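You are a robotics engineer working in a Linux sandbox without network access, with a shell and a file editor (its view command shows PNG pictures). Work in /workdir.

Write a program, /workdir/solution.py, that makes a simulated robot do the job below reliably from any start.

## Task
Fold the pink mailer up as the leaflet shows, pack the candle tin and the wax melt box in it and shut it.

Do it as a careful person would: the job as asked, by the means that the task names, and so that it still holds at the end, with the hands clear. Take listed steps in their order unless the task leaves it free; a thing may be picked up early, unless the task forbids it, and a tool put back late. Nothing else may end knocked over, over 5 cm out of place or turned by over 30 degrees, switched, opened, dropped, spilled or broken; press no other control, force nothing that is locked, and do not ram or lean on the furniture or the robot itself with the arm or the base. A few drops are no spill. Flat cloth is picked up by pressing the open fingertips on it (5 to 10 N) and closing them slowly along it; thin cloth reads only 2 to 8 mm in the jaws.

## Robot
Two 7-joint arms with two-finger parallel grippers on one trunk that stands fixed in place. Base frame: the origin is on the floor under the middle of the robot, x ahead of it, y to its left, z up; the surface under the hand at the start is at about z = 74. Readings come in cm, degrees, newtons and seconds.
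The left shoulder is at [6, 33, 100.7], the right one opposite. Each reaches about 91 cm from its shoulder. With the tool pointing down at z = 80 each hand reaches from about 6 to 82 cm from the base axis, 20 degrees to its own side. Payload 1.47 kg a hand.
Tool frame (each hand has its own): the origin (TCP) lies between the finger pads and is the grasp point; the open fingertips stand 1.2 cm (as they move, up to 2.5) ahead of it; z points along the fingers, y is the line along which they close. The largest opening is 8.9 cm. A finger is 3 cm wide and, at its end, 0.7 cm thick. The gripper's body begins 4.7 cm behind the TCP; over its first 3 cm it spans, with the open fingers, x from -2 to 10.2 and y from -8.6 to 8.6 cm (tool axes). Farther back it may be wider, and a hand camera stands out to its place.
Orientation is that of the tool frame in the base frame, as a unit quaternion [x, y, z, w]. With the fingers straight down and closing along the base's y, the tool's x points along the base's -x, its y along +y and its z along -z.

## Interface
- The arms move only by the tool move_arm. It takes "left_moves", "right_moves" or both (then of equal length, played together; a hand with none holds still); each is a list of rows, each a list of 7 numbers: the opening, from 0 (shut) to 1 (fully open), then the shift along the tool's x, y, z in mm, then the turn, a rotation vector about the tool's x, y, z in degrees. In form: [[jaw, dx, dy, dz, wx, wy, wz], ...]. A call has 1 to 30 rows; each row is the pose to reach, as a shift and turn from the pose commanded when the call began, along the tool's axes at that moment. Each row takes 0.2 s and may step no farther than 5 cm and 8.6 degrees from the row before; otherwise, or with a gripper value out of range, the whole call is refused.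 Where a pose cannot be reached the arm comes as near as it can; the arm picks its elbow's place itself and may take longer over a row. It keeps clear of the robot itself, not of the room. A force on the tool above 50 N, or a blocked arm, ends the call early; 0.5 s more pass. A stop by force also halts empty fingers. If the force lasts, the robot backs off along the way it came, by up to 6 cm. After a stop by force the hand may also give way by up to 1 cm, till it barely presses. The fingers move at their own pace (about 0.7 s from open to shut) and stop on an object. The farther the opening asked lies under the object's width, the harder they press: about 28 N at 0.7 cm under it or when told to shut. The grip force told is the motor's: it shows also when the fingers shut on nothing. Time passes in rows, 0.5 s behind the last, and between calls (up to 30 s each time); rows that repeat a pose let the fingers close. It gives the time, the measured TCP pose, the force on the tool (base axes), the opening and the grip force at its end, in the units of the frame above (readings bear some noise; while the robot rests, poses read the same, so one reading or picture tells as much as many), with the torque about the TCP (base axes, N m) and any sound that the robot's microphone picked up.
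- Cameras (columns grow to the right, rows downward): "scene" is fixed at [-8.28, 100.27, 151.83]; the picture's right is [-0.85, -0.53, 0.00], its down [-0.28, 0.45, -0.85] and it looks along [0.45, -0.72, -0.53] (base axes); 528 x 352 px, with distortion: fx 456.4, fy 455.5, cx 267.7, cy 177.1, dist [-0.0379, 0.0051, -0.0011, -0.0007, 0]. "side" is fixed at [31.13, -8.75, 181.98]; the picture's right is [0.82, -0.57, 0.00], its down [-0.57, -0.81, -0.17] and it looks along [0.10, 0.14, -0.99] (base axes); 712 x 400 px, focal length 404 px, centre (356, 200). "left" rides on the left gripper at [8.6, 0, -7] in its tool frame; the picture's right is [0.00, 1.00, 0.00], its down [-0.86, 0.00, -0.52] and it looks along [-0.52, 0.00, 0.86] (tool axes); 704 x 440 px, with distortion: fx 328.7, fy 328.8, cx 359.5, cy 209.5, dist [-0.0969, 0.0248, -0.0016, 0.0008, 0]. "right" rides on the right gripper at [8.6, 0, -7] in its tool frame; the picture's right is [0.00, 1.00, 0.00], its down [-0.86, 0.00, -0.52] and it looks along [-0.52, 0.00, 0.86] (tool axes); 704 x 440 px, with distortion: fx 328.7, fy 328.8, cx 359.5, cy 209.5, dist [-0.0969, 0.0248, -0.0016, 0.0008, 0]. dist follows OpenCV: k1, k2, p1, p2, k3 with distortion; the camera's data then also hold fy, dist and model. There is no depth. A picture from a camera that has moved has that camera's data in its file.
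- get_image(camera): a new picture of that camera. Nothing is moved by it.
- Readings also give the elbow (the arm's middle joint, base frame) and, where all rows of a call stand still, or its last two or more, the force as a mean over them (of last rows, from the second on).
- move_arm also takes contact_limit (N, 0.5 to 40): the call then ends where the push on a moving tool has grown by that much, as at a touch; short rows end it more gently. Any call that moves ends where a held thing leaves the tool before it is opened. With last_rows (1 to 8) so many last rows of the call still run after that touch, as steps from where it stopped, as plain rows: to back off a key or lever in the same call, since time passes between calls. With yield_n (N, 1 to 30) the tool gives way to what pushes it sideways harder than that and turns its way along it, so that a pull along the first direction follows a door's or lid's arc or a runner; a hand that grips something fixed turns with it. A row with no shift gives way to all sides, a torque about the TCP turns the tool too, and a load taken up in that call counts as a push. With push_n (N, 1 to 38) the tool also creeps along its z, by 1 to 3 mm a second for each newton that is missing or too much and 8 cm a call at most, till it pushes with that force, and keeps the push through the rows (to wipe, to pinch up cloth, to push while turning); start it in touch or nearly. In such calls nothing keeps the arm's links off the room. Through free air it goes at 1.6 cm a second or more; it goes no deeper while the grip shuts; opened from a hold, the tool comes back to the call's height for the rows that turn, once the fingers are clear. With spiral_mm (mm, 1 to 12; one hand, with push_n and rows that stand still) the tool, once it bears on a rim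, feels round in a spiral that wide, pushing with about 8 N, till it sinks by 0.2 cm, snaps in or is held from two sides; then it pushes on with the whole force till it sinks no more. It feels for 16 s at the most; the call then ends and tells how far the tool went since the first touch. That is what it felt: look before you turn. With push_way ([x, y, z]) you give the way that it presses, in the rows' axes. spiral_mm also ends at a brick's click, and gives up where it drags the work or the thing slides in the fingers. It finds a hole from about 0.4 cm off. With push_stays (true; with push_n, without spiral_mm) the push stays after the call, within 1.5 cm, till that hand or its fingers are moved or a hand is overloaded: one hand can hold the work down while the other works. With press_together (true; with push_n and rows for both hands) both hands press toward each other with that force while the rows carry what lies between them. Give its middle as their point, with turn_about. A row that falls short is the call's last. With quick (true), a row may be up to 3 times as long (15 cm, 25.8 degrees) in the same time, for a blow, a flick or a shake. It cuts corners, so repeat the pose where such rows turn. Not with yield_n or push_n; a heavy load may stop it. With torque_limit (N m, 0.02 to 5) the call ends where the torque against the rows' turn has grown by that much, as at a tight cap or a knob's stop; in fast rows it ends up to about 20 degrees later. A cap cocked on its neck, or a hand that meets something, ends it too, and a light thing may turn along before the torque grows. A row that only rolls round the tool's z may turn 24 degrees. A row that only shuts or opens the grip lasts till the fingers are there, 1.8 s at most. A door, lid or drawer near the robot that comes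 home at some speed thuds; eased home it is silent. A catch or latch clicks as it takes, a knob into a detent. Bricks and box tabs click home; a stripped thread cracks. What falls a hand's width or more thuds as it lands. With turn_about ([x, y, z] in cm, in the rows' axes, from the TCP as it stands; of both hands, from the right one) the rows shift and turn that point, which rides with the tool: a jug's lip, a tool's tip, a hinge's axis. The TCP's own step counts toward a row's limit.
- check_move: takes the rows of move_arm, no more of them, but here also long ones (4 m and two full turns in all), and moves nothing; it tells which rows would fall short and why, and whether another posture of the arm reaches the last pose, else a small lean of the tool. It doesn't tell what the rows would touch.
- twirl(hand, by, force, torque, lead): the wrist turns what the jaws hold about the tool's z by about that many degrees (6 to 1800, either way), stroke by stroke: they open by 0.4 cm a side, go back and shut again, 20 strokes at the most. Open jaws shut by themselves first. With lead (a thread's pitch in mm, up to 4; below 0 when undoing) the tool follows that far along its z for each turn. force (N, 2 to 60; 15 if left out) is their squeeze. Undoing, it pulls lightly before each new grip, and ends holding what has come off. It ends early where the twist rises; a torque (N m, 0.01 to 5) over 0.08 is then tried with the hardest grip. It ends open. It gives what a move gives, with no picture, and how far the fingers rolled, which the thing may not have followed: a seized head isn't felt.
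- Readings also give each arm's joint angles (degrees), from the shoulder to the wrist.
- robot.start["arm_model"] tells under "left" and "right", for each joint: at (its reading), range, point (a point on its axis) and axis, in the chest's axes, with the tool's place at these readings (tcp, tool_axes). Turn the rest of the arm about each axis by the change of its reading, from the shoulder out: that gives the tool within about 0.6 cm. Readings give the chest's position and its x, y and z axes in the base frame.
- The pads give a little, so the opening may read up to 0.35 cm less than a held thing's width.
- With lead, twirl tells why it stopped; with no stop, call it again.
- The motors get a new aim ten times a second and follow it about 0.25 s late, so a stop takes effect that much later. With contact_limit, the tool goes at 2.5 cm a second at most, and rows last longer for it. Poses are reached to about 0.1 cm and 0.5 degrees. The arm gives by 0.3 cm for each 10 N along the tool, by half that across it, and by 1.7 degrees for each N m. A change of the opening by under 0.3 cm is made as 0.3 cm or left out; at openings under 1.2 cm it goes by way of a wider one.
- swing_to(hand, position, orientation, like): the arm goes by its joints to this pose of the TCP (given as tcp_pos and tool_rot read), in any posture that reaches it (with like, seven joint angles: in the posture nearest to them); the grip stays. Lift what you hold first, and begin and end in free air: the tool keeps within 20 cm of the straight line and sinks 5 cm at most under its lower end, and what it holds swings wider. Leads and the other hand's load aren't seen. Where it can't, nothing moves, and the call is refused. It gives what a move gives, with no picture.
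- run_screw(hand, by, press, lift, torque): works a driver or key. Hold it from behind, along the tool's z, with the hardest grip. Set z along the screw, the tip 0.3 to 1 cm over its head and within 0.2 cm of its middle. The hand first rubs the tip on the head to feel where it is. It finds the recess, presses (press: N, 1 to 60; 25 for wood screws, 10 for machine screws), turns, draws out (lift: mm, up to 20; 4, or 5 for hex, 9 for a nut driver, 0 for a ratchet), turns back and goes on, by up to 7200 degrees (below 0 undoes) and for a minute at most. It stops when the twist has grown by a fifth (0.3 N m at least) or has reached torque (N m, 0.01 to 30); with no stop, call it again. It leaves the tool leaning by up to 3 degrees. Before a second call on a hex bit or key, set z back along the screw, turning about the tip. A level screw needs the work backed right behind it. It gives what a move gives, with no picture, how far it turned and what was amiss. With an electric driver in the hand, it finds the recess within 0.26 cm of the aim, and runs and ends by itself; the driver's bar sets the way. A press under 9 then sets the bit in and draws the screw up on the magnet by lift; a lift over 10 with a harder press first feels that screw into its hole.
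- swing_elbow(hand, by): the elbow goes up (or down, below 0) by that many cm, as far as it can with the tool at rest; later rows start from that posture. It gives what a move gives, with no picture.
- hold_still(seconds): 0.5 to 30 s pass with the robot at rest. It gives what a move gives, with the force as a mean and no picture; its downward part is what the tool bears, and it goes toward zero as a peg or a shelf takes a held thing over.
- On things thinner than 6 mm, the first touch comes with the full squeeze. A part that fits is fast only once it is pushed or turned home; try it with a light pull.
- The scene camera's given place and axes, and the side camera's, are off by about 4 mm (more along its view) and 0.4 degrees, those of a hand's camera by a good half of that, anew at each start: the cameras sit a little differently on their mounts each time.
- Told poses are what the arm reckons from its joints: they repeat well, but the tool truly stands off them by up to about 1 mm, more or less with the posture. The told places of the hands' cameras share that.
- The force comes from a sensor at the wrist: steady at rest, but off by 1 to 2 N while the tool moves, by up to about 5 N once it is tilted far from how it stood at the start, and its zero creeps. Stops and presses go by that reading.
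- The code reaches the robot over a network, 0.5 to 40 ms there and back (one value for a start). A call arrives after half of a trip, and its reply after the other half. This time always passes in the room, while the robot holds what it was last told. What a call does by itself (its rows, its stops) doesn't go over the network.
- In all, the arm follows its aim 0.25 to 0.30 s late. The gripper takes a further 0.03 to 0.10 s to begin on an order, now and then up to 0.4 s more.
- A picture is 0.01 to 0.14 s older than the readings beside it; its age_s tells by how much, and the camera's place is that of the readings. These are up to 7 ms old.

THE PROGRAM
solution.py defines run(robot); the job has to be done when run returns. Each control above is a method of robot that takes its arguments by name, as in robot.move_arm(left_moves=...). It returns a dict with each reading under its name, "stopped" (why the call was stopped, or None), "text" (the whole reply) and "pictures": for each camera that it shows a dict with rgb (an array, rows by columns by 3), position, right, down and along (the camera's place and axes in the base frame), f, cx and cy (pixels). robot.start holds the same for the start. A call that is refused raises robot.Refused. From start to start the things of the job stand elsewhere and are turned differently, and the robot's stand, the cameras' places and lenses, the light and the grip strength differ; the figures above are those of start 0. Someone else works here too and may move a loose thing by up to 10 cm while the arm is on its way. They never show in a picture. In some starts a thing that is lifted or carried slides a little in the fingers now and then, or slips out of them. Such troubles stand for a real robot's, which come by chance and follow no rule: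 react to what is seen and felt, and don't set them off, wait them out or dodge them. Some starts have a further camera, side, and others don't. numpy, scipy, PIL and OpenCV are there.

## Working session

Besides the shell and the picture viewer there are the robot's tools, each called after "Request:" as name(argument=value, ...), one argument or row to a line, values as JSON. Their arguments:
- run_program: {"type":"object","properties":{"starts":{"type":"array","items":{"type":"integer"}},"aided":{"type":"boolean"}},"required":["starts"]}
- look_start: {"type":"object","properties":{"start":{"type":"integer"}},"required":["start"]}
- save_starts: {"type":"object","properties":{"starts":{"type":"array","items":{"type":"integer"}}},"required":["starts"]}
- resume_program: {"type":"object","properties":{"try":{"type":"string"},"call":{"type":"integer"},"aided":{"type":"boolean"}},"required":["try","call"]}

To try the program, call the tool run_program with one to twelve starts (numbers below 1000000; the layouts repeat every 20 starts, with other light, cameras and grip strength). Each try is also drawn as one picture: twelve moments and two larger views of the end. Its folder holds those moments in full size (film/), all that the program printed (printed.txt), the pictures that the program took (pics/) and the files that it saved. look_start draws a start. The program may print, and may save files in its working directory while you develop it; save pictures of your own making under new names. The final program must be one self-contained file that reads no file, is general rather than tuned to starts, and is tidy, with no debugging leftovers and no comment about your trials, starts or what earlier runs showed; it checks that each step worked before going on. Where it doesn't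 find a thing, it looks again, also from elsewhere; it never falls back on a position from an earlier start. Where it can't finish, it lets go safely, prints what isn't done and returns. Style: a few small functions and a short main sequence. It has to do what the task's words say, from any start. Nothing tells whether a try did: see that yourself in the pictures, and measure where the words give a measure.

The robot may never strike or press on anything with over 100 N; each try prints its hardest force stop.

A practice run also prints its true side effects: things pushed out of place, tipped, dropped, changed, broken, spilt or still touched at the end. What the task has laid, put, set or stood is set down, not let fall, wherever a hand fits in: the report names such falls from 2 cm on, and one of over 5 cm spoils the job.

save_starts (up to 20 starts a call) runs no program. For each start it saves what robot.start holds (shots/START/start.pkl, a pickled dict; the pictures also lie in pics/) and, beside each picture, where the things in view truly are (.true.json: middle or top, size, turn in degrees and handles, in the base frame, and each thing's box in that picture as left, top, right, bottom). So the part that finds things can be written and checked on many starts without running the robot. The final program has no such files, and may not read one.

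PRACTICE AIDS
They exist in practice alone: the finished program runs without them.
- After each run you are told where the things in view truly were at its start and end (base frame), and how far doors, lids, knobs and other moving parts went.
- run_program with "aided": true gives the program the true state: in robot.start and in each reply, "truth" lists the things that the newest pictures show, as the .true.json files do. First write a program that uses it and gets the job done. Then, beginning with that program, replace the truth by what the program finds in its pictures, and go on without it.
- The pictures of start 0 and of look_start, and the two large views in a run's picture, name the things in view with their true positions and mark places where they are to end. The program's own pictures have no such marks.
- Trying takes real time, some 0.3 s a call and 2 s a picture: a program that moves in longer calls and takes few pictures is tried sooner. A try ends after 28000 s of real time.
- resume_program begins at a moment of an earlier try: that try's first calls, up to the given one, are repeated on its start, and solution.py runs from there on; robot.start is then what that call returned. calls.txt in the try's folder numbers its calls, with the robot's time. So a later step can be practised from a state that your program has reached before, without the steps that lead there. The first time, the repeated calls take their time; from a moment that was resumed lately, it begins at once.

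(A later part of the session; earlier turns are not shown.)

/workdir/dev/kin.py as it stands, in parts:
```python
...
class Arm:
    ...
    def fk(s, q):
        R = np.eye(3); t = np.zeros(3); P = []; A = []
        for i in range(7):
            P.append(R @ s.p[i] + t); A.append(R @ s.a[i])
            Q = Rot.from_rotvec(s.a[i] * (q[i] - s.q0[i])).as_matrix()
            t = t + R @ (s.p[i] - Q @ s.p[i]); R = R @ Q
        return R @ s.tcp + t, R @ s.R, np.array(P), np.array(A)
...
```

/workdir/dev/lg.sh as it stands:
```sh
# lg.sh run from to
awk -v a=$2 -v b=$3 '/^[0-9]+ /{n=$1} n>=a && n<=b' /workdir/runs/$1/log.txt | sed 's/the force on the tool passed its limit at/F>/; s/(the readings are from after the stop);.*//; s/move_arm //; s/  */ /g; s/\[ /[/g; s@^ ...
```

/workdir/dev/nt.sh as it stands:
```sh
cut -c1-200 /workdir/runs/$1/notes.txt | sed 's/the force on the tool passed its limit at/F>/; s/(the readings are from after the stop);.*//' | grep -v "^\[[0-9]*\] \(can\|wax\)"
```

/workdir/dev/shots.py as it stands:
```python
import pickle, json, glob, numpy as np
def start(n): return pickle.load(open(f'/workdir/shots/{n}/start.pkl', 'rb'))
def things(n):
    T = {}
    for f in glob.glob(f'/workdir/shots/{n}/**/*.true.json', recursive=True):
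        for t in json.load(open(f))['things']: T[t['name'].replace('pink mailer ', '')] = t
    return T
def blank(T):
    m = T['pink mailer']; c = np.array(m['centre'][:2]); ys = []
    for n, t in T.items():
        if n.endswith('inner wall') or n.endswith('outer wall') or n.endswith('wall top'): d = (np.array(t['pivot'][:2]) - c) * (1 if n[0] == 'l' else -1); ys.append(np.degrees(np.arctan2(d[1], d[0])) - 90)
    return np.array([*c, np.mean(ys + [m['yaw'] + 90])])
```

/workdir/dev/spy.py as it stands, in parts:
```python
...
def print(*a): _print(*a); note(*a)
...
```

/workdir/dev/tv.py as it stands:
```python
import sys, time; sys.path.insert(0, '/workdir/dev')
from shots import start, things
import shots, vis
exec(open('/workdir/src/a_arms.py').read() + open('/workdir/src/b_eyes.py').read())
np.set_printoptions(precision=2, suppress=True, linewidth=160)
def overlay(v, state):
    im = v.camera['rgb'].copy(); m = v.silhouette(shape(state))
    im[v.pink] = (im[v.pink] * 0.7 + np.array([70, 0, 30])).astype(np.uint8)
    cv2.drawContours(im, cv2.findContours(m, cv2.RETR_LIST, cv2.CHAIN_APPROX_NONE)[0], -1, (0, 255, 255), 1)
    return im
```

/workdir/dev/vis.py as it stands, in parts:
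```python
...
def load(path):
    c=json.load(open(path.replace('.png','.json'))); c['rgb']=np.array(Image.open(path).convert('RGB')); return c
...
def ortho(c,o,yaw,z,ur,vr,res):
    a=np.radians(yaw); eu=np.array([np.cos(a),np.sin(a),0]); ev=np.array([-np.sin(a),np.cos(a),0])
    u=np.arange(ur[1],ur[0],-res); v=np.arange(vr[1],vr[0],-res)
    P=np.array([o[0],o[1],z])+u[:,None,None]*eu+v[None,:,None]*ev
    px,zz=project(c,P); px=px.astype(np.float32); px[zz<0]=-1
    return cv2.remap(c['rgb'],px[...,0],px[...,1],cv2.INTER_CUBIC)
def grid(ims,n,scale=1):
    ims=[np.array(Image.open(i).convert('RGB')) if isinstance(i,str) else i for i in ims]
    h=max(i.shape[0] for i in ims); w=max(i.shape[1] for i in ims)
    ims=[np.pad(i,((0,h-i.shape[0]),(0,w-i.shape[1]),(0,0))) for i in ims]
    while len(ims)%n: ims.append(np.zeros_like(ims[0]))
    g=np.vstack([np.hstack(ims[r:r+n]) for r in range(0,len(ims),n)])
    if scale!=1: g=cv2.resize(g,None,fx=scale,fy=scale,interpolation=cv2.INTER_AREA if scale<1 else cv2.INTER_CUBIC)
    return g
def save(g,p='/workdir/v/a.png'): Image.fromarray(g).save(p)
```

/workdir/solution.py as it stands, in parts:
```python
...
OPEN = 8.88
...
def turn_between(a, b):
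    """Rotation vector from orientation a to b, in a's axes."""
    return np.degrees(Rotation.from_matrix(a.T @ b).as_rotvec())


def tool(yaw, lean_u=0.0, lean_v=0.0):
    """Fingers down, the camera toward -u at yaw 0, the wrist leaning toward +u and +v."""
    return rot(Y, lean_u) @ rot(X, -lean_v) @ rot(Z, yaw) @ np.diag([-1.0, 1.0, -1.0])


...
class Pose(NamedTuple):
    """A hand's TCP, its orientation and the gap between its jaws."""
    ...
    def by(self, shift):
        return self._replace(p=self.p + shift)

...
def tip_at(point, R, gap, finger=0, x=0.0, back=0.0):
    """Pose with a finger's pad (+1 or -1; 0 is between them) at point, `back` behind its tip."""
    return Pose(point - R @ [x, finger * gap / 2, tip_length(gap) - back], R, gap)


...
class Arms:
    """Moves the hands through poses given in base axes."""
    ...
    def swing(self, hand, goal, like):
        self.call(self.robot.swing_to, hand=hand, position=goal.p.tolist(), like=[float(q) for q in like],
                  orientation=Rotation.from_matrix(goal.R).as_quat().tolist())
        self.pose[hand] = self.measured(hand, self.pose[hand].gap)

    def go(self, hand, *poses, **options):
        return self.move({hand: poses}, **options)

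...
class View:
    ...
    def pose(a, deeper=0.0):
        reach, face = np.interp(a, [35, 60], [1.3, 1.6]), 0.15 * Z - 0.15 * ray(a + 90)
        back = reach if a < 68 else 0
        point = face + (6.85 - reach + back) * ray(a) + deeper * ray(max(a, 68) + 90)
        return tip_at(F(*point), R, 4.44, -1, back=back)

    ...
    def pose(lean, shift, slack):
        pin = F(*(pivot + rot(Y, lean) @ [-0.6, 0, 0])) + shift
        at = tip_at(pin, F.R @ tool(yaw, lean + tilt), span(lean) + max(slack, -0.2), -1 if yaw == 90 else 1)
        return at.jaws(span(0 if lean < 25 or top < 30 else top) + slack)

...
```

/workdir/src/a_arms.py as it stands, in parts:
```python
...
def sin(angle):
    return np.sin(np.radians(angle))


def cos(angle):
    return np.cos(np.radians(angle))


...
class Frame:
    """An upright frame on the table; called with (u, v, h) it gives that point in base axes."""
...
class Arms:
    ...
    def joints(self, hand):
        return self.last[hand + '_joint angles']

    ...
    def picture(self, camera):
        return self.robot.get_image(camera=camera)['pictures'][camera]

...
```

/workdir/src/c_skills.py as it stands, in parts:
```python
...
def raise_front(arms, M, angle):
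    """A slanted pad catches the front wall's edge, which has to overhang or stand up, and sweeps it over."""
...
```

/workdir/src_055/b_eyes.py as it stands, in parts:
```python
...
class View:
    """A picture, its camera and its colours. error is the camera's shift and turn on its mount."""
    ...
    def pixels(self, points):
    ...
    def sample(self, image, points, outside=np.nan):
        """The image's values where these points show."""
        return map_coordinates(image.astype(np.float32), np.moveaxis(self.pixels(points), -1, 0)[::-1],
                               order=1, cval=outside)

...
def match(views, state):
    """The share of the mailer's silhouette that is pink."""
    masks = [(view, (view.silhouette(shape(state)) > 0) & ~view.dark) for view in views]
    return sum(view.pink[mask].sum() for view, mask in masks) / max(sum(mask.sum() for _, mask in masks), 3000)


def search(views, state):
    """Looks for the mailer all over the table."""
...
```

```bash
cd /workdir; cat > dev/tt.py <<'E'
import sys; sys.path.insert(0,'/workdir/dev')
from tv import *
import glob, re
def picfile(run, call):
    """picture file of the given get_image call"""
    calls = [l.split() for l in open(f'/workdir/runs/{run}/calls.txt') if 'get_image' in l]
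    k = [int(c[0]) for c in calls].index(call)
    return [f for f in sorted(glob.glob(f'/workdir/runs/{run}/pics/*.png')) if '/000_' not in f][k]
E
python3 - <<'E'
import sys; sys.path.insert(0,'dev')
from tt import *
ims=[]
for n in (16,23,25,31,231,234,236,238):
    c=vis.load(picfile('056_start1',n)); v=View(c); P=np.array([31.9,-3.4,76.6] if n==16 else [52.9,-24.6,76.6])
    px=v.pixels(P); x,y=px.astype(int); print(n,px, np.linalg.norm(P-c['position']))
    im=np.pad(c['rgb'],((60,60),(60,60),(0,0)))[y:y+120,x:x+120]; ims.append(cv2.resize(im,None,fx=2,fy=2,interpolation=cv2.INTER_NEAREST))
    ring=np.array([(cos(a),sin(a),0) for a in range(0,360,40)])
    for r in (0,1.75,2.2,2.7,3.2): print('  ',r,v.sample(v.gold,P+r*ring), np.exp(v.sample(v.red,P+r*ring)).mean().round())
vis.save(vis.grid(ims,4))
E
```

```text
16 [362.35  92.  ] 22.41554148353325
   0 [-4.73 -4.73 -4.73 -4.73 -4.73 -4.73 -4.73 -4.73 -4.73] 185.0
   1.75 [-4.91 -4.93 -4.93 -4.95 -4.93 -4.88 -4.88 -4.89 -4.89] 220.0
   2.2 [-4.81 -4.67 -4.88 -4.91 -4.67 -4.8  -4.74 -4.47 -4.61] 198.0
   2.7 [-4.28 -4.02 -3.86 -3.82 -3.94 -4.08 -4.3  -4.48 -4.42] 154.0
   3.2 [-4.44 -4.44 -4.11 -3.45 -3.58 -4.4  -4.45 -4.61 -4.5 ] 160.0
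23 [364.71 109.9 ] 19.736053303535638
   0 [-4.63 -4.63 -4.63 -4.63 -4.63 -4.63 -4.63 -4.63 -4.63] 179.0
   1.75 [-4.97 -5.   -5.   -5.02 -5.01 -5.   -4.97 -4.95 -4.88] 235.0
   2.2 [-4.55 -4.89 -4.92 -5.02 -5.02 -4.68 -4.9  -4.21 -4.14] 207.0
   2.7 [-4.32 -4.4  -3.85 -4.14 -3.97 -3.82 -4.22 -3.41 -3.37] 148.0
   3.2 [-4.39 -4.57 -4.4  -3.97 -3.54 -4.09 -4.47 -3.43 -3.13] 159.0
25 [208.16 324.24] 44.22624334035167
   0 [-3.27 -3.27 -3.27 -3.27 -3.27 -3.27 -3.27 -3.27 -3.27] 50.0
   1.75 [-3.29 -3.38 -3.34 -3.36 -3.14 -3.04 -2.77 -2.98 -3.4 ] 44.0
   2.2 [-3.29 -3.36 -3.45 -3.32 -3.06 -3.34 -3.34 -2.84 -3.36] 45.0
   2.7 [-3.38 -3.37 -3.43 -3.38 -3.14 -3.35 -3.26 -3.16 -3.33] 46.0
   3.2 [-3.4  -3.39 -3.45 -3.31 -3.17 -3.32 -3.38 -2.98 -3.3 ] 46.0
31 [444.78 348.82] 44.97495636462586
   0 [-4.86 -4.86 -4.86 -4.86 -4.86 -4.86 -4.86 -4.86 -4.86] 202.0
   1.75 [-4.97 -4.86 -4.98 -4.97 -4.95 -4.93 -4.91 -4.91 -4.95] 219.0
   2.2 [-4.85 -4.92 -4.92 -4.85 -4.79 -4.77 -4.72 -4.73 -4.77] 209.0
   2.7 [-4.19 -4.51 -4.52 -4.34 -4.08 -4.49 -4.55 -3.15 -3.37] 160.0
   3.2 [-4.11 -4.28 -3.27 -3.16 -3.64 -4.57 -4.61 -3.04 -3.12] 139.0
231 [362.88  87.67] 22.268033141703377
   0 [-4.96 -4.96 -4.96 -4.96 -4.96 -4.96 -4.96 -4.96 -4.96] 233.0
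   1.75 [-4.96 -4.93 -5.   -5.   -5.01 -5.02 -5.02 -4.98 -4.99] 237.0
   2.2 [-4.75 -4.94 -4.95 -4.74 -4.97 -4.77 -4.68 -4.8  -4.89] 214.0
   2.7 [-3.95 -4.12 -4.01 -3.93 -4.2  -4.42 -4.57 -4.2  -2.85] 149.0
   3.2 [-4.29 -4.11 -3.49 -3.48 -4.48 -4.55 -4.61 -4.2  -3.13] 151.0
234 [262.14 314.15] 42.16110767045857
   0 [-4.63 -4.63 -4.63 -4.63 -4.63 -4.63 -4.63 -4.63 -4.63] 175.0
   1.75 [-4.9  -4.81 -4.94 -4.93 -4.92 -4.91 -4.85 -4.84 -4.83] 211.0
   2.2 [-4.71 -4.8  -4.87 -4.9  -4.79 -4.77 -3.41 -4.33 -4.46] 179.0
   2.7 [-4.04 -4.16 -4.26 -4.38 -4.12 -3.49 -3.34 -3.56 -2.97] 129.0
   3.2 [-4.18 -4.33 -3.87 -3.23 -3.22 -3.38 -3.4  -3.28 -3.06] 111.0
236 [646.18 125.87] 37.14752885455505
   0 [-5.02 -5.02 -5.02 -5.02 -5.02 -5.02 -5.02 -5.02 -5.02] 236.0
   1.75 [-4.99 -4.99 -5.   -4.99 -4.97 -4.98 -5.   -5.01 -5.  ] 232.0
   2.2 [-4.98 -4.85 -4.85 -4.75 -4.58 -4.74 -4.85 -4.81 -4.95] 211.0
   2.7 [-4.46 -4.12 -3.58 -3.35 -3.9  -4.45 -4.44 -4.43 -4.54] 161.0
   3.2 [-4.28 -4.26 -3.32 -3.19 -4.38 -4.45 -4.62 -4.21 -3.3 ] 146.0
238 [ 107.3  -250.05] 32.2107683857433
   0 [nan nan nan nan nan nan nan nan nan] nan
   1.75 [nan nan nan nan nan nan nan nan nan] nan
   2.2 [nan nan nan nan nan nan nan nan nan] nan
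   2.7 [nan nan nan nan nan nan nan nan nan] nan
   3.2 [nan nan nan nan nan nan nan nan nan] nan
```

View /workdir/v/a.png

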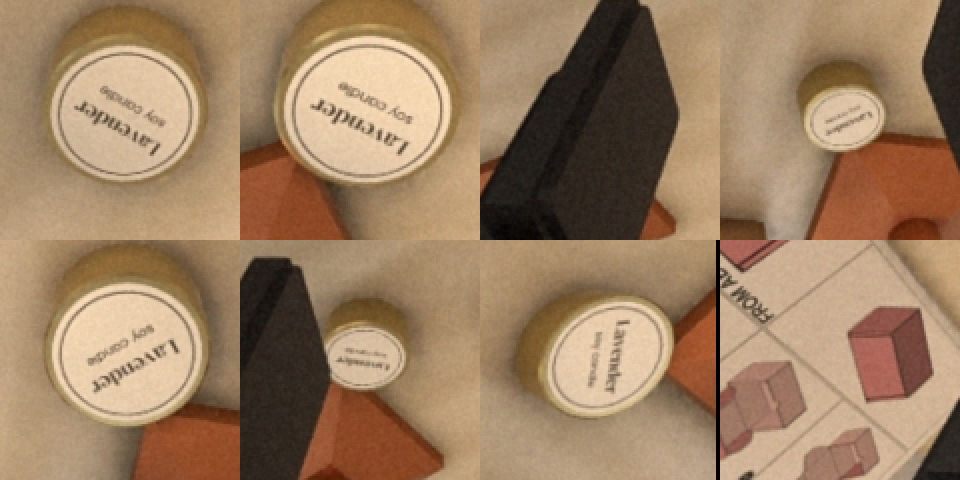

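```bash
cd /workdir; cat dev/shots.py; python3 - <<'E'
import sys,glob,json; sys.path.insert(0,'dev')
for n in range(20):
    T={}
    for f in glob.glob(f'shots/{n}/pics/*.true.json'):
        d=json.load(open(f))
        for t in (d if isinstance(d,list) else d.get('things',[])):
            if 'mailer' not in t['name']: T[(t['name'],tuple(t.get('centre',t.get('top')))[:2])]=t
    if n==1:
        for k,t in T.items(): print(t)
    print(n, '; '.join(f"{k[0].split()[-1]}{k[1]}" for k in sorted(T) if 'post' not in k[0] and 'pane' not in k[0]), 'posts y', max([k[1][1] for k in T if 'post' in k[0]],default=None))
E
```

```text
import pickle, json, glob, numpy as np
def start(n): return pickle.load(open(f'/workdir/shots/{n}/start.pkl', 'rb'))
def things(n):
    T = {}
    for f in glob.glob(f'/workdir/shots/{n}/**/*.true.json', recursive=True):
        for t in json.load(open(f))['things']: T[t['name'].replace('pink mailer ', '')] = t
    return T
def blank(T):
    m = T['pink mailer']; c = np.array(m['centre'][:2]); ys = []
    for n, t in T.items():
        if n.endswith('inner wall') or n.endswith('outer wall') or n.endswith('wall top'): d = (np.array(t['pivot'][:2]) - c) * (1 if n[0] == 'l' else -1); ys.append(np.degrees(np.arctan2(d[1], d[0])) - 90)
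    return np.array([*c, np.mean(ys + [m['yaw'] + 90])])
0 tin(42.7, -19.0); roof(59.9, -48.0); box(35.7, -30.7) posts y -54.0
{'name': 'candle tin', 'centre': [31.9, -3.4, 75.3], 'size': [5.4, 5.4, 2.6], 'yaw': -163.0, 'tilt': 0, 'foot_top_z': [74.0, 76.5]}
{'name': 'wax melt box', 'centre': [61.8, 5.3, 75.0], 'size': [7.2, 4.6, 2.0], 'yaw': -104.0, 'tilt': 0, 'foot_top_z': [74.0, 76.0], 'box': [39, 195, 112, 244]}
{'name': 'red pillar candle', 'centre': [35.9, -29.0, 77.5], 'size': [4.5, 4.5, 6.9], 'yaw': 90.0, 'tilt': 0, 'foot_top_z': [74.0, 80.9]}
1 tin(31.9, -3.4); candle(35.9, -29.0); box(61.8, 5.3) posts y None
2 tin(37.6, -17.4); box(57.3, -11.2) posts y None
3 tin(28.4, -18.3); roof(54.9, -38.0); leaflet(78.1, 19.1); box(37.5, -13.2) posts y -44.0
4 tin(46.0, -11.5); box(53.5, -22.2) posts y None
5 tin(46.0, -13.8); box(36.0, -8.9) posts y None
6 tin(39.2, -11.4); candle(35.9, -34.0); box(50.3, -7.8) posts y None
7 tin(47.1, -19.7); roof(59.9, -53.0); candle(35.9, -49.0); box(33.5, -30.1) posts y -59.0
8 tin(36.3, -13.2); box(52.3, -5.0) posts y None
9 tin(43.9, -16.3); candle(35.9, -34.0); box(65.0, -4.6) posts y None
10 tin(60.6, -27.4); roof(64.9, -53.0); box(62.7, -16.9) posts y -59.0
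11 tin(57.9, 8.4); box(51.4, -16.0) posts y None
12 tin(30.8, -1.6); box(34.6, -19.0) posts y None
13 tin(58.3, -2.2); box(31.1, -21.4) posts y None
14 tin(58.6, -13.1); box(48.6, -10.5) posts y None
15 tin(53.7, -14.2); roof(74.9, -43.0); candle(50.9, -39.0); box(66.3, -24.4) posts y -49.0
16 tin(31.8, -26.0); candle(30.9, -44.0); box(43.0, -22.6) posts y None
17 tin(46.8, -12.0); box(61.0, -11.0) posts y None
18 tin(46.3, 1.1); candle(35.9, -29.0); box(31.0, -9.4) posts y None
19 tin(33.5, -20.5); roof(59.9, -38.0); candle(35.9, -34.0); box(53.2, -18.7) posts y -44.0
```

View /workdir/runs/056_start1/film/02_88s.png

```text
The path /workdir/runs/056_start1/film/02_88s.png does not exist. Please provide a valid path.
```

```bash
cd /workdir; python3 - <<'E'
import sys; sys.path.insert(0,'dev')
from tt import *
ims=[]
for run in ['056_start1','056_start2','056_start5','056_start8','056_start4','056_start6','055_start17','055_start19']:
    c=vis.load(picfile(run,7)) if 0 else None
    calls=[int(l.split()[0]) for l in open(f'runs/{run}/calls.txt') if 'get_image' in l]
    acc=None
    for n in (calls[0],calls[4]):
        c=vis.load(picfile(run,n)); o=vis.ortho(c,(0,0),0,74,(16,86),(-60,10),0.25)
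        acc=o if acc is None else np.where((acc.sum(-1,keepdims=True)<150),o,acc)
    o=acc.copy()
    for y in (-20,-30,-40): cv2.line(o,(int((10-y)*4),0),(int((10-y)*4),279),(0,255,255),1)
    for x in (30,50,70): cv2.line(o,(0,int((86-x)*4)),(279,int((86-x)*4)),(0,255,0),1)
    ims.append(o)
vis.save(vis.grid(ims,4))
E
```

```text
(no output)
```

View /workdir/v/a.png

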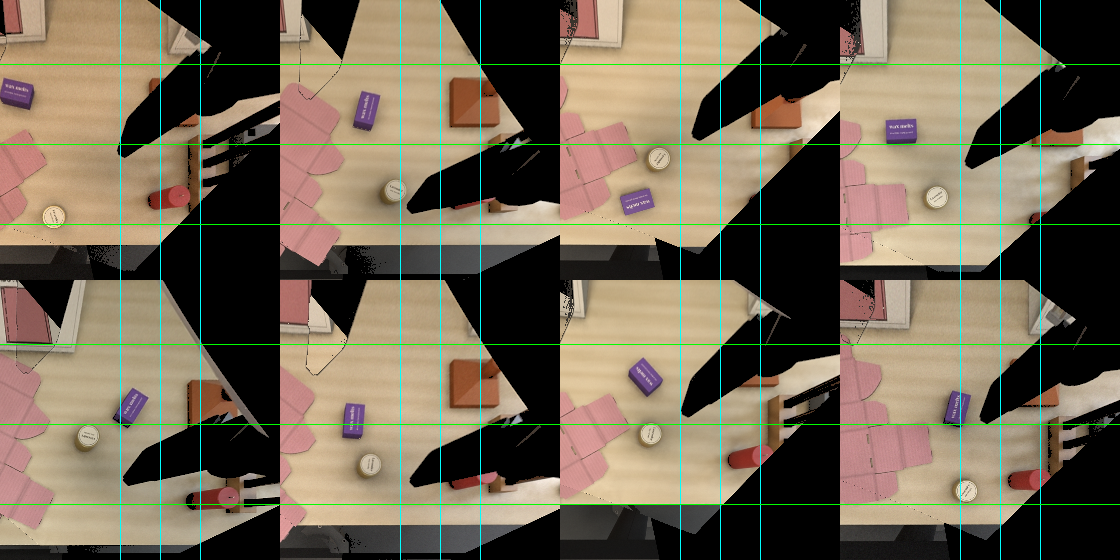

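```bash
cd /workdir; python3 - <<'E'
import re
for s in (0,1,2,4,5,6,7,10,15):
    L=open(f'runs/056_start{s}/log.txt').read().split('\n'); out=[]; 
    for i,l in enumerate(L):
        m=re.match(r'(\d+) move_arm \S*?(roll|lock/lift|lock) t=\S+ (.*)',l)
        if m:
            rows=[x for x in L[i+1:i+3] if x.startswith('   ')]
            best=None
            for x in rows:
                p=[float(v) for v in re.search(r'p=\[(.*?)\]',x).group(1).split()]; F=[float(v) for v in re.search(r'F=\[(.*?)\]',x).group(1).split()]; o=re.search(r'o=(\S+)',x).group(1)
                if best is None or p[2]<best[0]: best=(p[2],F[2],o,x[3])
            tag={'roll':'\n  R','lock':'p','lock/lift':'^'}[m.group(2)]+('C' if 'click' in m.group(3) else '')+('h' if 'held' in m.group(3) else '')+('!' if 'limit' in m.group(3) else '')
            out.append(f'{tag}({best[0]-74:.1f},{best[1]:.0f},{best[2]})')
    print(s,' '.join(out))
E
sh dev/lg.sh 056_start0 157 160; sh dev/lg.sh 056_start2 175 177;  sh dev/lg.sh 056_start4 66 68; sh dev/nt.sh 056_start4 | sed -n 2,16p
```

```text
0 
  R(5.7,17,1.12) ph(4.2,15,1.0) pCh(3.8,22,1.0) p(4.6,-0,2.72) 
  R(5.3,11,1.0) pC!(3.9,18,0.96)
1 
  R(5.5,13,1.15) p(4.0,31,1.0) p(4.0,38,1.0) ^(4.0,6,0.95) p(4.0,35,1.0) pCh(3.8,36,0.95) p(4.5,1,2.73) 
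  R(5.2,8,1.05) pC!(3.8,24,0.95)
2 
  R(5.7,19,1.23) p(4.0,32,1.04) p(4.0,38,1.04) ^(4.0,6,1.01) ph(4.0,29,0.95) p(3.9,34,0.95) ^(3.9,4,0.95) pCh(3.8,22,0.95) p(4.5,0,2.72) 
  R(5.2,11,0.95) pC!(3.7,19,0.95)
4 
  R(5.5,13,1.08) ph(4.1,23,1.32) pC(3.7,34,0.92) p(3.8,18,2.71) 
  R(5.2,13,0.92) pC(3.8,31,0.96) p(3.9,10,2.68)
5 
  R(5.4,11,1.1) ph(4.5,11,1.03) pCh(3.9,17,0.95) p(4.7,0,2.74) 
  R(5.2,8,0.95) pC!(3.8,25,0.95)
6 
  R(5.5,12,1.09) p(4.0,31,1.01) p(4.0,38,1.01) ^(4.0,6,0.95) p(4.0,35,1.01) p(4.0,38,1.01) ^(4.0,7,0.95) p(4.0,35,1.01) pCh(3.8,38,0.95) p(4.6,0,2.72) 
  R(5.3,11,1.01) pCh(3.8,30,0.95) p(4.5,-0,2.72)
7 
  R(5.7,16,1.12) p(4.0,32,1.09) p(4.0,38,1.05) ^(4.0,6,0.95) pC(3.8,34,0.95) p(3.8,17,2.69) 
  R(5.1,9,0.95) pC!(3.8,33,0.95)
10 
  R(5.0,0,0.76) 
  R(5.6,13,1.15) p(4.0,31,1.01) p(4.0,38,1.01) ^(4.0,7,0.95) pCh(3.9,22,0.95) p(4.7,-0,2.72) 
  R(5.1,3,0.95) pC!(3.7,30,0.95)
15 
  R(5.5,11,1.11) p(4.0,31,1.01) p(4.0,38,1.01) ^(4.0,8,0.92) p(4.0,35,1.01) pCh(3.8,34,0.97) p(4.5,0,2.73) 
  R(5.4,11,1.01) pCh(3.8,18,0.97) p(4.5,1,2.73)
157 bear/feel t=377.8 stopped in row 6 (left hand): touch
 l p=[41.45 16.9 77.02] F=[0. -0.3 0.1] o=0.0 g=22.4 q=[3 7 19 149 25 21 88]
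158 press/bear t=378.9 
 l p=[41.45 16.89 76.98] F=[-5.35 0.59 13.81] o=0.0 g=22.4 q=[3 7 19 149 24 21 89]
159 hold/press t=379.9 
 l p=[41.43 16.9 76.98] F=[0.4 0.6 11.4] o=0.0 g=21.8 q=[3 7 19 149 25 20 88]
160 fold_ears/bend_ear t=382.8 stopped in row 13 (right hand): F> 50 N 
 r p=[50.73 -4.17 76.58] F=[0. 0.5 1.3] o=0.0 g=0.1 q=[28 34 -13 121 92 61 -149]
[160] bend_ear stopped in row 13 (right hand): F> 50 N 
[160] Setback: stopped in row 13 (right hand): F> 50 N 
175 press/bear t=412.4 
 l p=[41.13 17.16 76.83] F=[-5.69 1.12 14.87] o=0.0 g=22.3 q=[3 7 19 149 24 21 90]
176 hold/press t=413.4 
 l p=[41.11 17.17 76.85] F=[0.5 -0.4 11.8] o=0.0 g=22.3 q=[3 7 19 150 25 20 89]
177 fold_ears/bend_ear t=416.4 stopped in row 13 (right hand): F> 50 N 
 r p=[50.59 -3.87 76.56] F=[0. -0.3 0. ] o=0.0 g=0.1 q=[29 34 -14 121 92 62 -148]
[177] bend_ear stopped in row 13 (right hand): F> 50 N 
[177] Setback: stopped in row 13 (right hand): F> 50 N 
66 press/bear t=110.7 
 l p=[35.17 17.68 76.47] F=[-3.74 2.78 15.18] o=0.0 g=15.8 q=[14 18 7 132 9 60 104]
67 hold/press t=111.6 
 l p=[35.15 17.69 76.48] F=[0.1 -0.6 15.5] o=0.0 g=16.1 q=[14 17 7 132 9 59 104]
68 fold_front_wall/raise_front t=114.5 
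 l p=[35.15 17.69 76.48] F=[0. -0.9 15.3] o=0.0 g=16.0 q=[14 17 7 132 9 59 104]
 r p=[19.54 9.24 77.31] F=[-0.2 0.1 0. ] o=4.44 g=0.0 q=[40 20 39 134 -57 42 36]
[68] Setback: the right hand fell short
[38] (39.5,19.5,-27.9) e(-0.1,0.1,-0.1)
[38] == 1 done t=64 
[44] (34.1,14.6,-13.2) e(-0.1,0.1,-0.3)
[50] (32.1,12.7,-4.2) e(-0.1,0.1,-0.3)
[56] (31.6,12.3,-1.9) e(-0.0,0.1,0.0)
[62] (31.5,12.1,-0.7) e(-0.1,0.1,-0.3)
[68] Setback: the right hand fell short
[73] (31.3,12.2,-0.7) e(-0.1,0.1,-0.2)
[79] Setback: the right hand fell short
[84] (31.2,12.3,-0.7) e(-0.1,0.1,-0.1)
[90] Setback: the right hand fell short
[95] (31.0,12.4,-0.7) e(-0.1,0.1,-0.1)
[101] (31.3,11.9,0.2) e(-0.1,0.1,-0.2)
[114] (31.4,11.9,0.9) e(-0.1,0.1,-0.2)
[122] (34.2,11.9,-15.0) e(-0.0,0.1,-0.1)
```

```bash
cd /workdir; sh dev/nt.sh 056_start10 | sed -n 7,32p; sh dev/lg.sh 056_start10 168 171;  sh dev/lg.sh 056_start10 182 182; sh dev/lg.sh 056_start10 193 195; for s in 0 1 2 4 5 6 7 10 15; do grep -o "[LR]IW=[0-9]*/[0-9]*" runs/056_start$s/notes.txt | head -2 | tr '\n' ' '; grep -o "[LR]LW=[0-9]*/[0-9]*" runs/056_start$s/notes.txt | tr '\n' ' '; echo; done
```

```text
[45] (41.1,11.0,1.9) e(-0.1,-0.2,-0.4) LIW=16/15
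[57] (41.1,11.3,1.9) e(-0.2,-0.2,-0.5) RIW=14/11
[57] == 3 done t=116 
[63] Setback: the edge slipped off the pad
[68] (40.9,11.4,1.9) e(-0.2,-0.2,-0.5)
[80] (40.4,11.5,1.2) e(-0.2,-0.2,-0.0)
[92] (39.4,11.5,1.2) e(-0.2,-0.2,-0.2)
[104] (38.5,11.5,1.4) e(-0.1,-0.3,-0.4)
[120] (37.7,11.6,4.0) e(-0.1,-0.3,-0.5) lid=1/3 TF=4/2
[120] == 4 done t=282 
[128] (41.5,12.3,0.0) e(-0.2,-0.3,-0.3)
[143] (41.5,12.3,-0.3) e(-0.2,-0.3,-0.4) LFE=90/79 LBE=87/86 LIW=16/12 FIXED LFE
[158] (41.5,12.4,0.0) e(-0.1,-0.4,-0.3) LFE=90/83 LBE=87/82 LIW=16/11 RFE=80/80 RBE=78/78
[158] == 5 done t=392 
[171] Setback: the wall is not in the jaws
[176] (42.0,12.4,0.0) e(-0.2,-0.2,-0.1) TF=4/57 LBE=87/83 RFE=68/62 RBE=67/63 RIW=18/10 FIXED TF
[182] lift stopped in row 11 (right hand): F> 50 N 
[182] Setback: stopped in row 11 (right hand): F> 50 N 
[187] (41.9,12.4,1.0) e(-0.2,-0.2,-0.7) TF=4/52 RIW=18/8 FIXED TF RIW
[208] (42.0,12.4,0.8) e(-0.2,-0.4,-0.5) LFE=90/61 LBE=85/80 ROW=90/91 FIXED LFE
[215] lock heard: click, click | stopped in row 12 (left hand): F> 64 N 
[215] Setback: stopped in row 12 (left hand): F> 64 N 
[221] (41.9,12.3,0.9) e(-0.2,-0.4,-0.5) LOW=90/88 RWT=85/90 RIW=94/90
[221] == 6 done t=554 
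[236] (41.9,12.3,0.9) e(-0.1,-0.4,-0.5) RWT=85/90 RIW=94/90
[245] (41.9,12.3,0.9) e(-0.1,-0.4,-0.4) RWT=85/90 RIW=94/90
168 pull_upright/bear t=420.0 
 l p=[41.82 21.6 82.5 ] F=[0.63 -0.16 6.17] o=7.31 g=1.4 q=[-1 -5 17 150 13 33 94]
169 fold_side_walls/pull_upright t=422.6 stopped in row 8 (left hand): the held thing left the tool; 
 l p=[41.34 21.72 81.09] F=[0.12 0.3 7.99] o=1.79 g=0.0 q=[-1 -3 17 150 12 32 95]
170 fold_side_walls/pull_upright t=423.3 
 l p=[41.49 21.7 80.91] F=[-0.8 0.1 5.2] o=1.79 g=0.1 q=[-1 -2 17 150 12 31 95]
171 fold_side_walls/roll t=427.2 
 l p=[41.45 21.7 80.89] F=[-1.3 -0.4 4.8] o=1.79 g=0.1 q=[-1 -2 17 150 12 31 95]
 r p=[40.91 3.04 78.99] F=[0. 0.7 0. ] o=0.76 g=0.0 q=[169 -38 -115 127 -79 50 -73]
[171] Setback: the wall is not in the jaws
182 fold_side_walls/lift t=451.9 stopped in row 11 (right hand): F> 50 N 
 r p=[42.18 -13.98 76.35] F=[-0.4 1. 1.4] o=0.0 g=0.1 q=[130 -28 -116 149 -3 13 -167]
[182] lift stopped in row 11 (right hand): F> 50 N 
[182] Setback: stopped in row 11 (right hand): F> 50 N 
193 fold_side_walls/lift t=480.4 
 l p=[41.71 18.21 76.92] F=[0.5 -0.7 11.8] o=0.0 g=22.2 q=[4 7 16 149 25 22 87]
 r p=[42.27 2.52 83.55] F=[-1.1 0.5 1.5] o=6.44 g=0.9 q=[145 -36 -110 138 -11 11 -144]
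194 fold_side_walls/lift t=482.6 
 l p=[41.71 18.21 76.92] F=[0.3 -0.6 11.9] o=0.0 g=22.2 q=[4 7 16 149 25 22 87]
 r p=[42.23 4.11 82.35] F=[-0.2 0.3 2.1] o=4.03 g=0.3 q=[169 -27 -126 126 -20 30 -125]
195 fold_side_walls/pull_upright t=484.3 
 l p=[41.07 21.85 83.6 ] F=[0.4 -0.6 -0.6] o=6.72 g=0.0 q=[1 -6 14 148 13 40 96]
LIW=19/18 RIW=19/20 RLW=92/92 LLW=95/96 
LIW=18/16 RIW=18/17 
LIW=17/15 RIW=18/16 RLW=94/96 LLW=93/93 
LIW=17/17 RIW=19/20 RLW=93/91 LLW=94/93 LLW=89/93 
LIW=17/16 RIW=19/19 RLW=93/92 LLW=93/93 
LIW=18/18 RIW=18/17 RLW=93/93 LLW=93/94 
LIW=18/17 RIW=20/19 RLW=93/94 LLW=92/92 
LIW=16/15 RIW=14/11 RLW=93/92 LLW=94/94 
LIW=15/14 RIW=19/19 RLW=94/92 LLW=94/93 
```

```bash
cd /workdir; for r in "79 79" "90 90" "107 109"; do sh dev/lg.sh 056_start4 $r | grep -v "^ l"; done; for s in 055_start3 056_start0 056_start6; do grep -A2 "raise_front t" runs/$s/log.txt | grep -v "^   l" | head -2 | cut -c1-150; done; sed -n 66,70p runs/056_start4/calls.txt; python3 - <<'E'
import sys,re,pickle; sys.path.insert(0,'dev')
import numpy as np
from kin import Arm
A=Arm('right')
for s in (0,1,2,4,5,6,7,10,15):
    worst=[]
    L=open(f'runs/056_start{s}/log.txt').read().split('\n')
    for i,l in enumerate(L):
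        if re.match(r'\d+ ',l): name=l.split()[0]+' '+l.split()[2].split('/')[-1]
        if l.startswith('   r'):
            q=np.radians([float(v) for v in re.search(r'q=\[(.*?)\]',l).group(1).split()]); P=A.fk(q)[2]
            worst.append((round(P[3][2]),P[3][:2].round().tolist(),name))
    print(s,sorted(worst)[:2])
S=pickle.load(open('shots/4/start.pkl','rb')); print([k for k in S if k not in('pictures',)]); print(S['text'][:300]); 
for n in (3,4,8,11,13,16): print(n,pickle.load(open(f'shots/{n}/start.pkl','rb'))['chest position'],end='; ')
E
```

```text
79 fold_front_wall/raise_front t=137.1 
 r p=[19.34 9.33 77.26] F=[0.2 0.1 0.1] o=4.39 g=0.1 q=[42 20 38 134 -57 41 36]
[79] Setback: the right hand fell short
90 fold_front_wall/raise_front t=159.5 
 r p=[19.25 9.43 77.26] F=[0.1 0. 0.2] o=4.44 g=0.0 q=[41 20 39 133 -58 41 36]
[90] Setback: the right hand fell short
107 fold_front_wall/raise_front t=193.1 
 r p=[29.3 8.89 81.89] F=[-2.5 1.6 2.6] o=4.44 g=0.7 q=[26 16 42 131 -52 40 17]
108 fold_front_wall/raise_front t=194.4 
 r p=[30.72 8.9 80.81] F=[-2.6 -0.7 4.8] o=4.44 g=1.0 q=[26 19 40 129 -55 39 18]
109 raise_front/wait t=201.9 
 r p=[30.75 8.9 80.79] F=[-2.23 -0.46 4.71] o=4.44 g=0.8 q=[26 19 40 129 -55 39 18]
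56 move_arm le_as_main/_run_code/f/fold_front_wall/raise_front t=98.5 
   r p=[30.86  9.31 80.99] F=[-1.6  1.   3.3] o=4.49 g=0.5 q=[ 32  18  34 128 -52  38  17]
39 move_arm fold_front_wall/raise_front t=73.9 
   r p=[34.78  9.31 81.26] F=[-1.5 -0.2  3.2] o=4.44 g=0.5 q=[ 32  19  29 125 -51  37  12]
56 move_arm fold_front_wall/raise_front t=105.0 
   r p=[34.34  9.66 81.34] F=[-2.2  1.5  2.8] o=4.45 g=1.1 q=[ 35  20  28 124 -50  39  14]
66 110.7 s move_arm
67 111.6 s move_arm
68 114.5 s move_arm
69 115.7 s move_arm
70 119.2 s move_arm
0 [(121, [19.0, -50.0], '196 withdraw'), (122, [18.0, -17.0], '231 shove')]
1 [(110, [27.0, -14.0], '36 take'), (110, [27.0, -14.0], '37 take')]
2 [(120, [28.0, -33.0], '214 lock'), (120, [28.0, -33.0], '215 lift')]
4 [(121, [19.0, -51.0], '251 withdraw'), (121, [27.0, -32.0], '249 lock')]
5 [(117, [23.0, -15.0], '39 drag'), (117, [23.0, -15.0], '40 drag')]
6 [(120, [28.0, -33.0], '205 lock'), (121, [19.0, -51.0], '207 withdraw')]
7 [(121, [19.0, -51.0], '187 withdraw'), (121, [28.0, -33.0], '184 lift')]
10 [(120, [28.0, -33.0], '202 lift'), (120, [28.0, -33.0], '203 lock')]
15 [(116, [28.0, -19.0], '28 drag'), (116, [28.0, -19.0], '29 drag')]
['stopped', 'text', 'time', 'left_tcp_pos', 'left_tool_rot', 'left_force', 'left_moment', 'left_opening', 'left_grasp_force', 'left_joint angles', 'left_elbow', 'right_tcp_pos', 'right_tool_rot', 'right_force', 'right_moment', 'right_opening', 'right_grasp_force', 'right_joint angles', 'right_elbow', 'chest position', 'chest axes', 'arm_model']
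time: 0.0
left_tcp_pos: [40.33, 22.66, 107.47]
left_tool_rot: [0.0, 1.0, 0.0, 0.0]
left_force: [0.0, 0.0, 0.0]
left_moment: [0.0, 0.0, 0.0]
left_opening: 8.88
left_grasp_force: 0.1
left_joint angles: [36.4, -24.4, -15.6, 122.0, -6.4, 81.7, -156.9]
left_elbow: [0.81, 38.6, 129.49]
right_tcp_pos: [38.
3 [-0.01, -0.0, 100.69]; 4 [0.01, 0.0, 100.69]; 8 [-0.01, -0.0, 100.69]; 11 [-0.01, -0.0, 100.7]; 13 [-0.01, 0.01, 100.72]; 16 [0.01, 0.01, 100.71]; 
```

```bash
cd /workdir; cat > dev/mx.py <<'E'
"""mx.py file: src + an experiment's run()"""
import sys
src = ''.join(open(f'/workdir/src/{n}.py').read() for n in ('a_arms', 'b_eyes', 'c_skills', 'd_main'))
open('/workdir/solution.py', 'w').write(src + '\nnp.set_printoptions(precision=2, suppress=True, linewidth=200)\n' + open(sys.argv[1]).read())
E
cat > dev/x1.py <<'E'
def run(robot):
    arms = Arms(robot); out = open('o.txt', 'w')
    arms.swing('right', Pose(np.array([32, -4, 100.]), tool(270, 0, -12), OPEN), [48, 5, 0, 120, 0, 60, -42])
    def ready(x, lean, reach, clear=0.0):
        R = tool(270, lean); return tip_at(np.array([x, 9, 74.15]) - clear * R @ Y * -1 * 0, R, 4.44, -1, back=reach)
    q = ready(19, -22, 1.3); arms.go('right', q.by(-10 * q.R @ Z))
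    def ok(q):
        now = arms.pose['right']; rows = []
        for p in (q.by(-2 * q.R @ Z), q):
            rows.append([0.5, *(10 * (p.p - now.p) @ now.R).tolist(), *turn_between(now.R, p.R).tolist()])
        return robot.check_move(right_moves=rows)['text']
    good = ok(ready(22, -22, 1.3)); print(good, file=out); print(ok(ready(17.5, -22, 1.3)), file=out)
    for lean in (-22, -15):
        for reach in (1.3, 1.0, 0.7):
            lo, hi = 16.0, 21.0
            for _ in range(7):
                m = (lo + hi) / 2
                if 'short' not in ok(ready(m, lean, reach)).replace('none fall short', '') and 1 or ok(ready(m, lean, reach)) == good: hi = m
                else: lo = m
            print(lean, reach, round(hi, 2), file=out)
    for x in (18.8, 18.5, 18.2):
        q = ready(x, -22, 1.3)
        try: arms.go('right', q.by(-10 * q.R @ Z), q.by(-2 * q.R @ Z), q, q, q, q.by(2 * Z))
        except Trouble as t: print(t, file=out)
        print(x, q.p, arms.last['right_tcp_pos'], [l for l in arms.last['text'].split('\n') if not re.match(r'(left|right)[_ ]\w+( \w+)?:|chest|time', l)], file=out)
E
python3 dev/mx.py dev/x1.py
```

```text
(no output)
```

Request:
run_program(
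  starts=[4],
)

```text
start 4: the program ran to its end; ended at 11 s after 72 calls; force stops 0; side effects: none; picture: runs/057_start4/film.png
truly, at the start (base frame, cm): pink mailer middle [39.5, 19.5, 74.1], turned -118.0 degrees; candle tin middle [46.0, -11.5, 75.3], turned 74.0 degrees; pink mailer inside top [39.8, 19.3, 74.3], turned -118.0 degrees; wax melt box middle [53.5, -22.2, 75.0], turned -32.0 degrees; pink mailer front wall middle [31.5, 23.7, 74.1], turned to 0.0 degrees (shut 90.0, open 0.0); pink mailer left outer wall middle [45.5, 30.8, 74.1], turned to -0.0 degrees (shut 90.0, open 0.0); pink mailer back wall middle [47.5, 15.2, 74.1], turned to -0.0 degrees (shut 90.0, open 0.0); pink mailer left front ear middle [36.9, 33.8, 74.1], turned to -0.0 degrees (shut 90.0, open 0.0); pink mailer left back ear middle [52.8, 25.5, 74.1], turned to 0.0 degrees (shut 90.0, open 0.0); pink mailer right inner wall middle [30.0, 1.5, 74.1], turned to 0.0 degrees (shut 90.0, open 0.0); pink mailer left wall top middle [47.2, 34.1, 74.1], turned to 0.0 degrees (shut 90.0, open 0.0); pink mailer right back ear middle [42.0, 5.1, 74.1], turned to 0.0 degrees (shut 90.0, open 0.0); pink mailer right wall top middle [31.7, 4.8, 74.1], turned to 0.0 degrees (shut 90.0, open 0.0); pink mailer right lid wing middle [50.4, 1.5, 74.1], turned to 0.0 degrees (shut 90.0, open 0.0); pink mailer right outer wall middle [33.5, 8.1, 74.1], turned to -0.0 degrees (shut 90.0, open 0.0); pink mailer right front ear middle [26.2, 13.5, 74.1], turned to -0.0 degrees (shut 90.0, open 0.0)
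truly, at the end (base frame, cm): pink mailer middle [39.5, 19.5, 74.1], turned -118.0 degrees; candle tin middle [46.0, -11.5, 75.3], turned 74.0 degrees; pink mailer inside top [39.8, 19.3, 74.3], turned -118.0 degrees; wax melt box middle [53.5, -22.2, 75.0], turned -32.0 degrees; pink mailer right front ear middle [26.2, 13.5, 74.1], turned to -0.0 degrees (shut 90.0, open 0.0); pink mailer right inner wall middle [30.0, 1.5, 74.1], turned to 0.0 degrees (shut 90.0, open 0.0); pink mailer right wall top middle [31.7, 4.8, 74.1], turned to 0.0 degrees (shut 90.0, open 0.0); pink mailer right outer wall middle [33.5, 8.1, 74.1], turned to -0.0 degrees (shut 90.0, open 0.0); pink mailer front wall middle [31.5, 23.7, 74.1], turned to 0.0 degrees (shut 90.0, open 0.0); pink mailer right back ear middle [42.0, 5.1, 74.1], turned to 0.0 degrees (shut 90.0, open 0.0); pink mailer back wall middle [47.5, 15.2, 74.1], turned to -0.0 degrees (shut 90.0, open 0.0); pink mailer left front ear middle [36.9, 33.8, 74.1], turned to -0.0 degrees (shut 90.0, open 0.0); pink mailer right lid wing middle [50.4, 1.5, 74.1], turned to 0.0 degrees (shut 90.0, open 0.0); pink mailer left outer wall middle [45.5, 30.8, 74.1], turned to -0.0 degrees (shut 90.0, open 0.0); pink mailer left back ear middle [52.8, 25.5, 74.1], turned to 0.0 degrees (shut 90.0, open 0.0); pink mailer lid middle [55.4, 11.0, 74.1], turned to -0.0 degrees (shut 90.0, open 0.0)
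truly, parts that move: pink mailer front wall turns from 90 (shut) to 0 (open) degrees: 0 at the start, 0 to 0 on the way, 0 at the end; pink mailer left outer wall turns from 90 (shut) to 0 (open) degrees: -0 at the start, -0 to -0 on the way, -0 at the end; pink mailer back wall turns from 90 (shut) to 0 (open) degrees: -0 at the start, -0 to -0 on the way, -0 at the end; pink mailer left front ear turns from 90 (shut) to 0 (open) degrees: -0 at the start, -0 to -0 on the way, -0 at the end; pink mailer left back ear turns from 90 (shut) to 0 (open) degrees: 0 at the start, 0 to 0 on the way, 0 at the end; pink mailer right inner wall turns from 90 (shut) to 0 (open) degrees: 0 at the start, 0 to 0 on the way, 0 at the end; pink mailer left wall top turns from 90 (shut) to 0 (open) degrees: 0 at the start, 0 to 0 on the way, 0 at the end; pink mailer right back ear turns from 90 (shut) to 0 (open) degrees: 0 at the start, 0 to 0 on the way, 0 at the end
```

```bash
cd /workdir; cat runs/057_start4/o.txt | cut -c1-700
```

```text
every row is in reach
right hand would fall short: row 2 (row 2: the arm would meet the robot's body; short by 1.4 cm and 0.0 degrees; no clear posture reaches the last pose from here)
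-22 1.3 17.84
-22 1.0 17.84
-22 0.7 17.84
-15 1.3 17.8
-15 1.0 17.76
-15 0.7 17.8
18.8 [20.46  9.   75.96] [20.45, 8.9, 77.93] ["right joints allow a turn about the tool's z of: [150.0, -210.0]"]
18.5 [20.16  9.   75.96] [20.12, 8.95, 77.99] ["right joints allow a turn about the tool's z of: [150.0, -210.0]"]
18.2 [19.86  9.   75.96] [19.89, 8.91, 77.98] ["right joints allow a turn about the tool's z of: [150.0, -210.0]"]
```

```bash
cd /workdir; python3 - <<'E'
import pickle
L=pickle.load(open('runs/056_start4/looks.pkl','rb'))
for l in L[3:9]: print(l['pics'],{k:round(l['got'][k],2) for k in ('x','y','yaw','front wall')})
E
cat > dev/x2.py <<'E'
def run(robot):
    arms = Arms(robot); out = open('o.txt', 'w')
    mv = robot.move_arm
    class R:
        Refused = robot.Refused; hold_still = robot.hold_still
        def move_arm(s, **kw):
            print('CHECK', len(kw['right_moves']), robot.check_move(right_moves=kw['right_moves'])['text'][:600], file=out)
            r = mv(**kw); print(r['time'], r['stopped'], r['right_tcp_pos'], r['right_joint angles'], [l for l in r['text'].split('\n') if not re.match(r'(left|right)[_ ]\w+( \w+)?:|chest|time', l)], file=out); return r
    arms.robot = R(); print(arms.pose['right'].p, arms.joints('right'), arms.pose['left'].p, file=out)
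    try: raise_front(arms, Frame(31.4, 12.2, -1.0), 0)
    except Trouble as t: print(t, file=out)
E
python3 dev/mx.py dev/x2.py
```

```text
[(55, 'left'), (56, 'right')] {'x': np.float64(31.55), 'y': np.float64(12.43), 'yaw': np.float64(-1.87), 'front wall': 0.0}
[(61, 'left'), (62, 'right')] {'x': np.float64(31.39), 'y': np.float64(12.2), 'yaw': np.float64(-1.02), 'front wall': 0.0}
[(72, 'left'), (73, 'right')] {'x': np.float64(31.22), 'y': np.float64(12.35), 'yaw': np.float64(-0.92), 'front wall': np.float64(0.88)}
[(83, 'left'), (84, 'right')] {'x': np.float64(31.13), 'y': np.float64(12.43), 'yaw': np.float64(-0.85), 'front wall': np.float64(1.48)}
[(94, 'left'), (95, 'right')] {'x': np.float64(30.9), 'y': np.float64(12.53), 'yaw': np.float64(-0.82), 'front wall': np.float64(1.12)}
[(100, 'left'), (101, 'right')] {'x': np.float64(31.24), 'y': np.float64(12.0), 'yaw': np.float64(0.02), 'front wall': np.float64(-0.11)}
```

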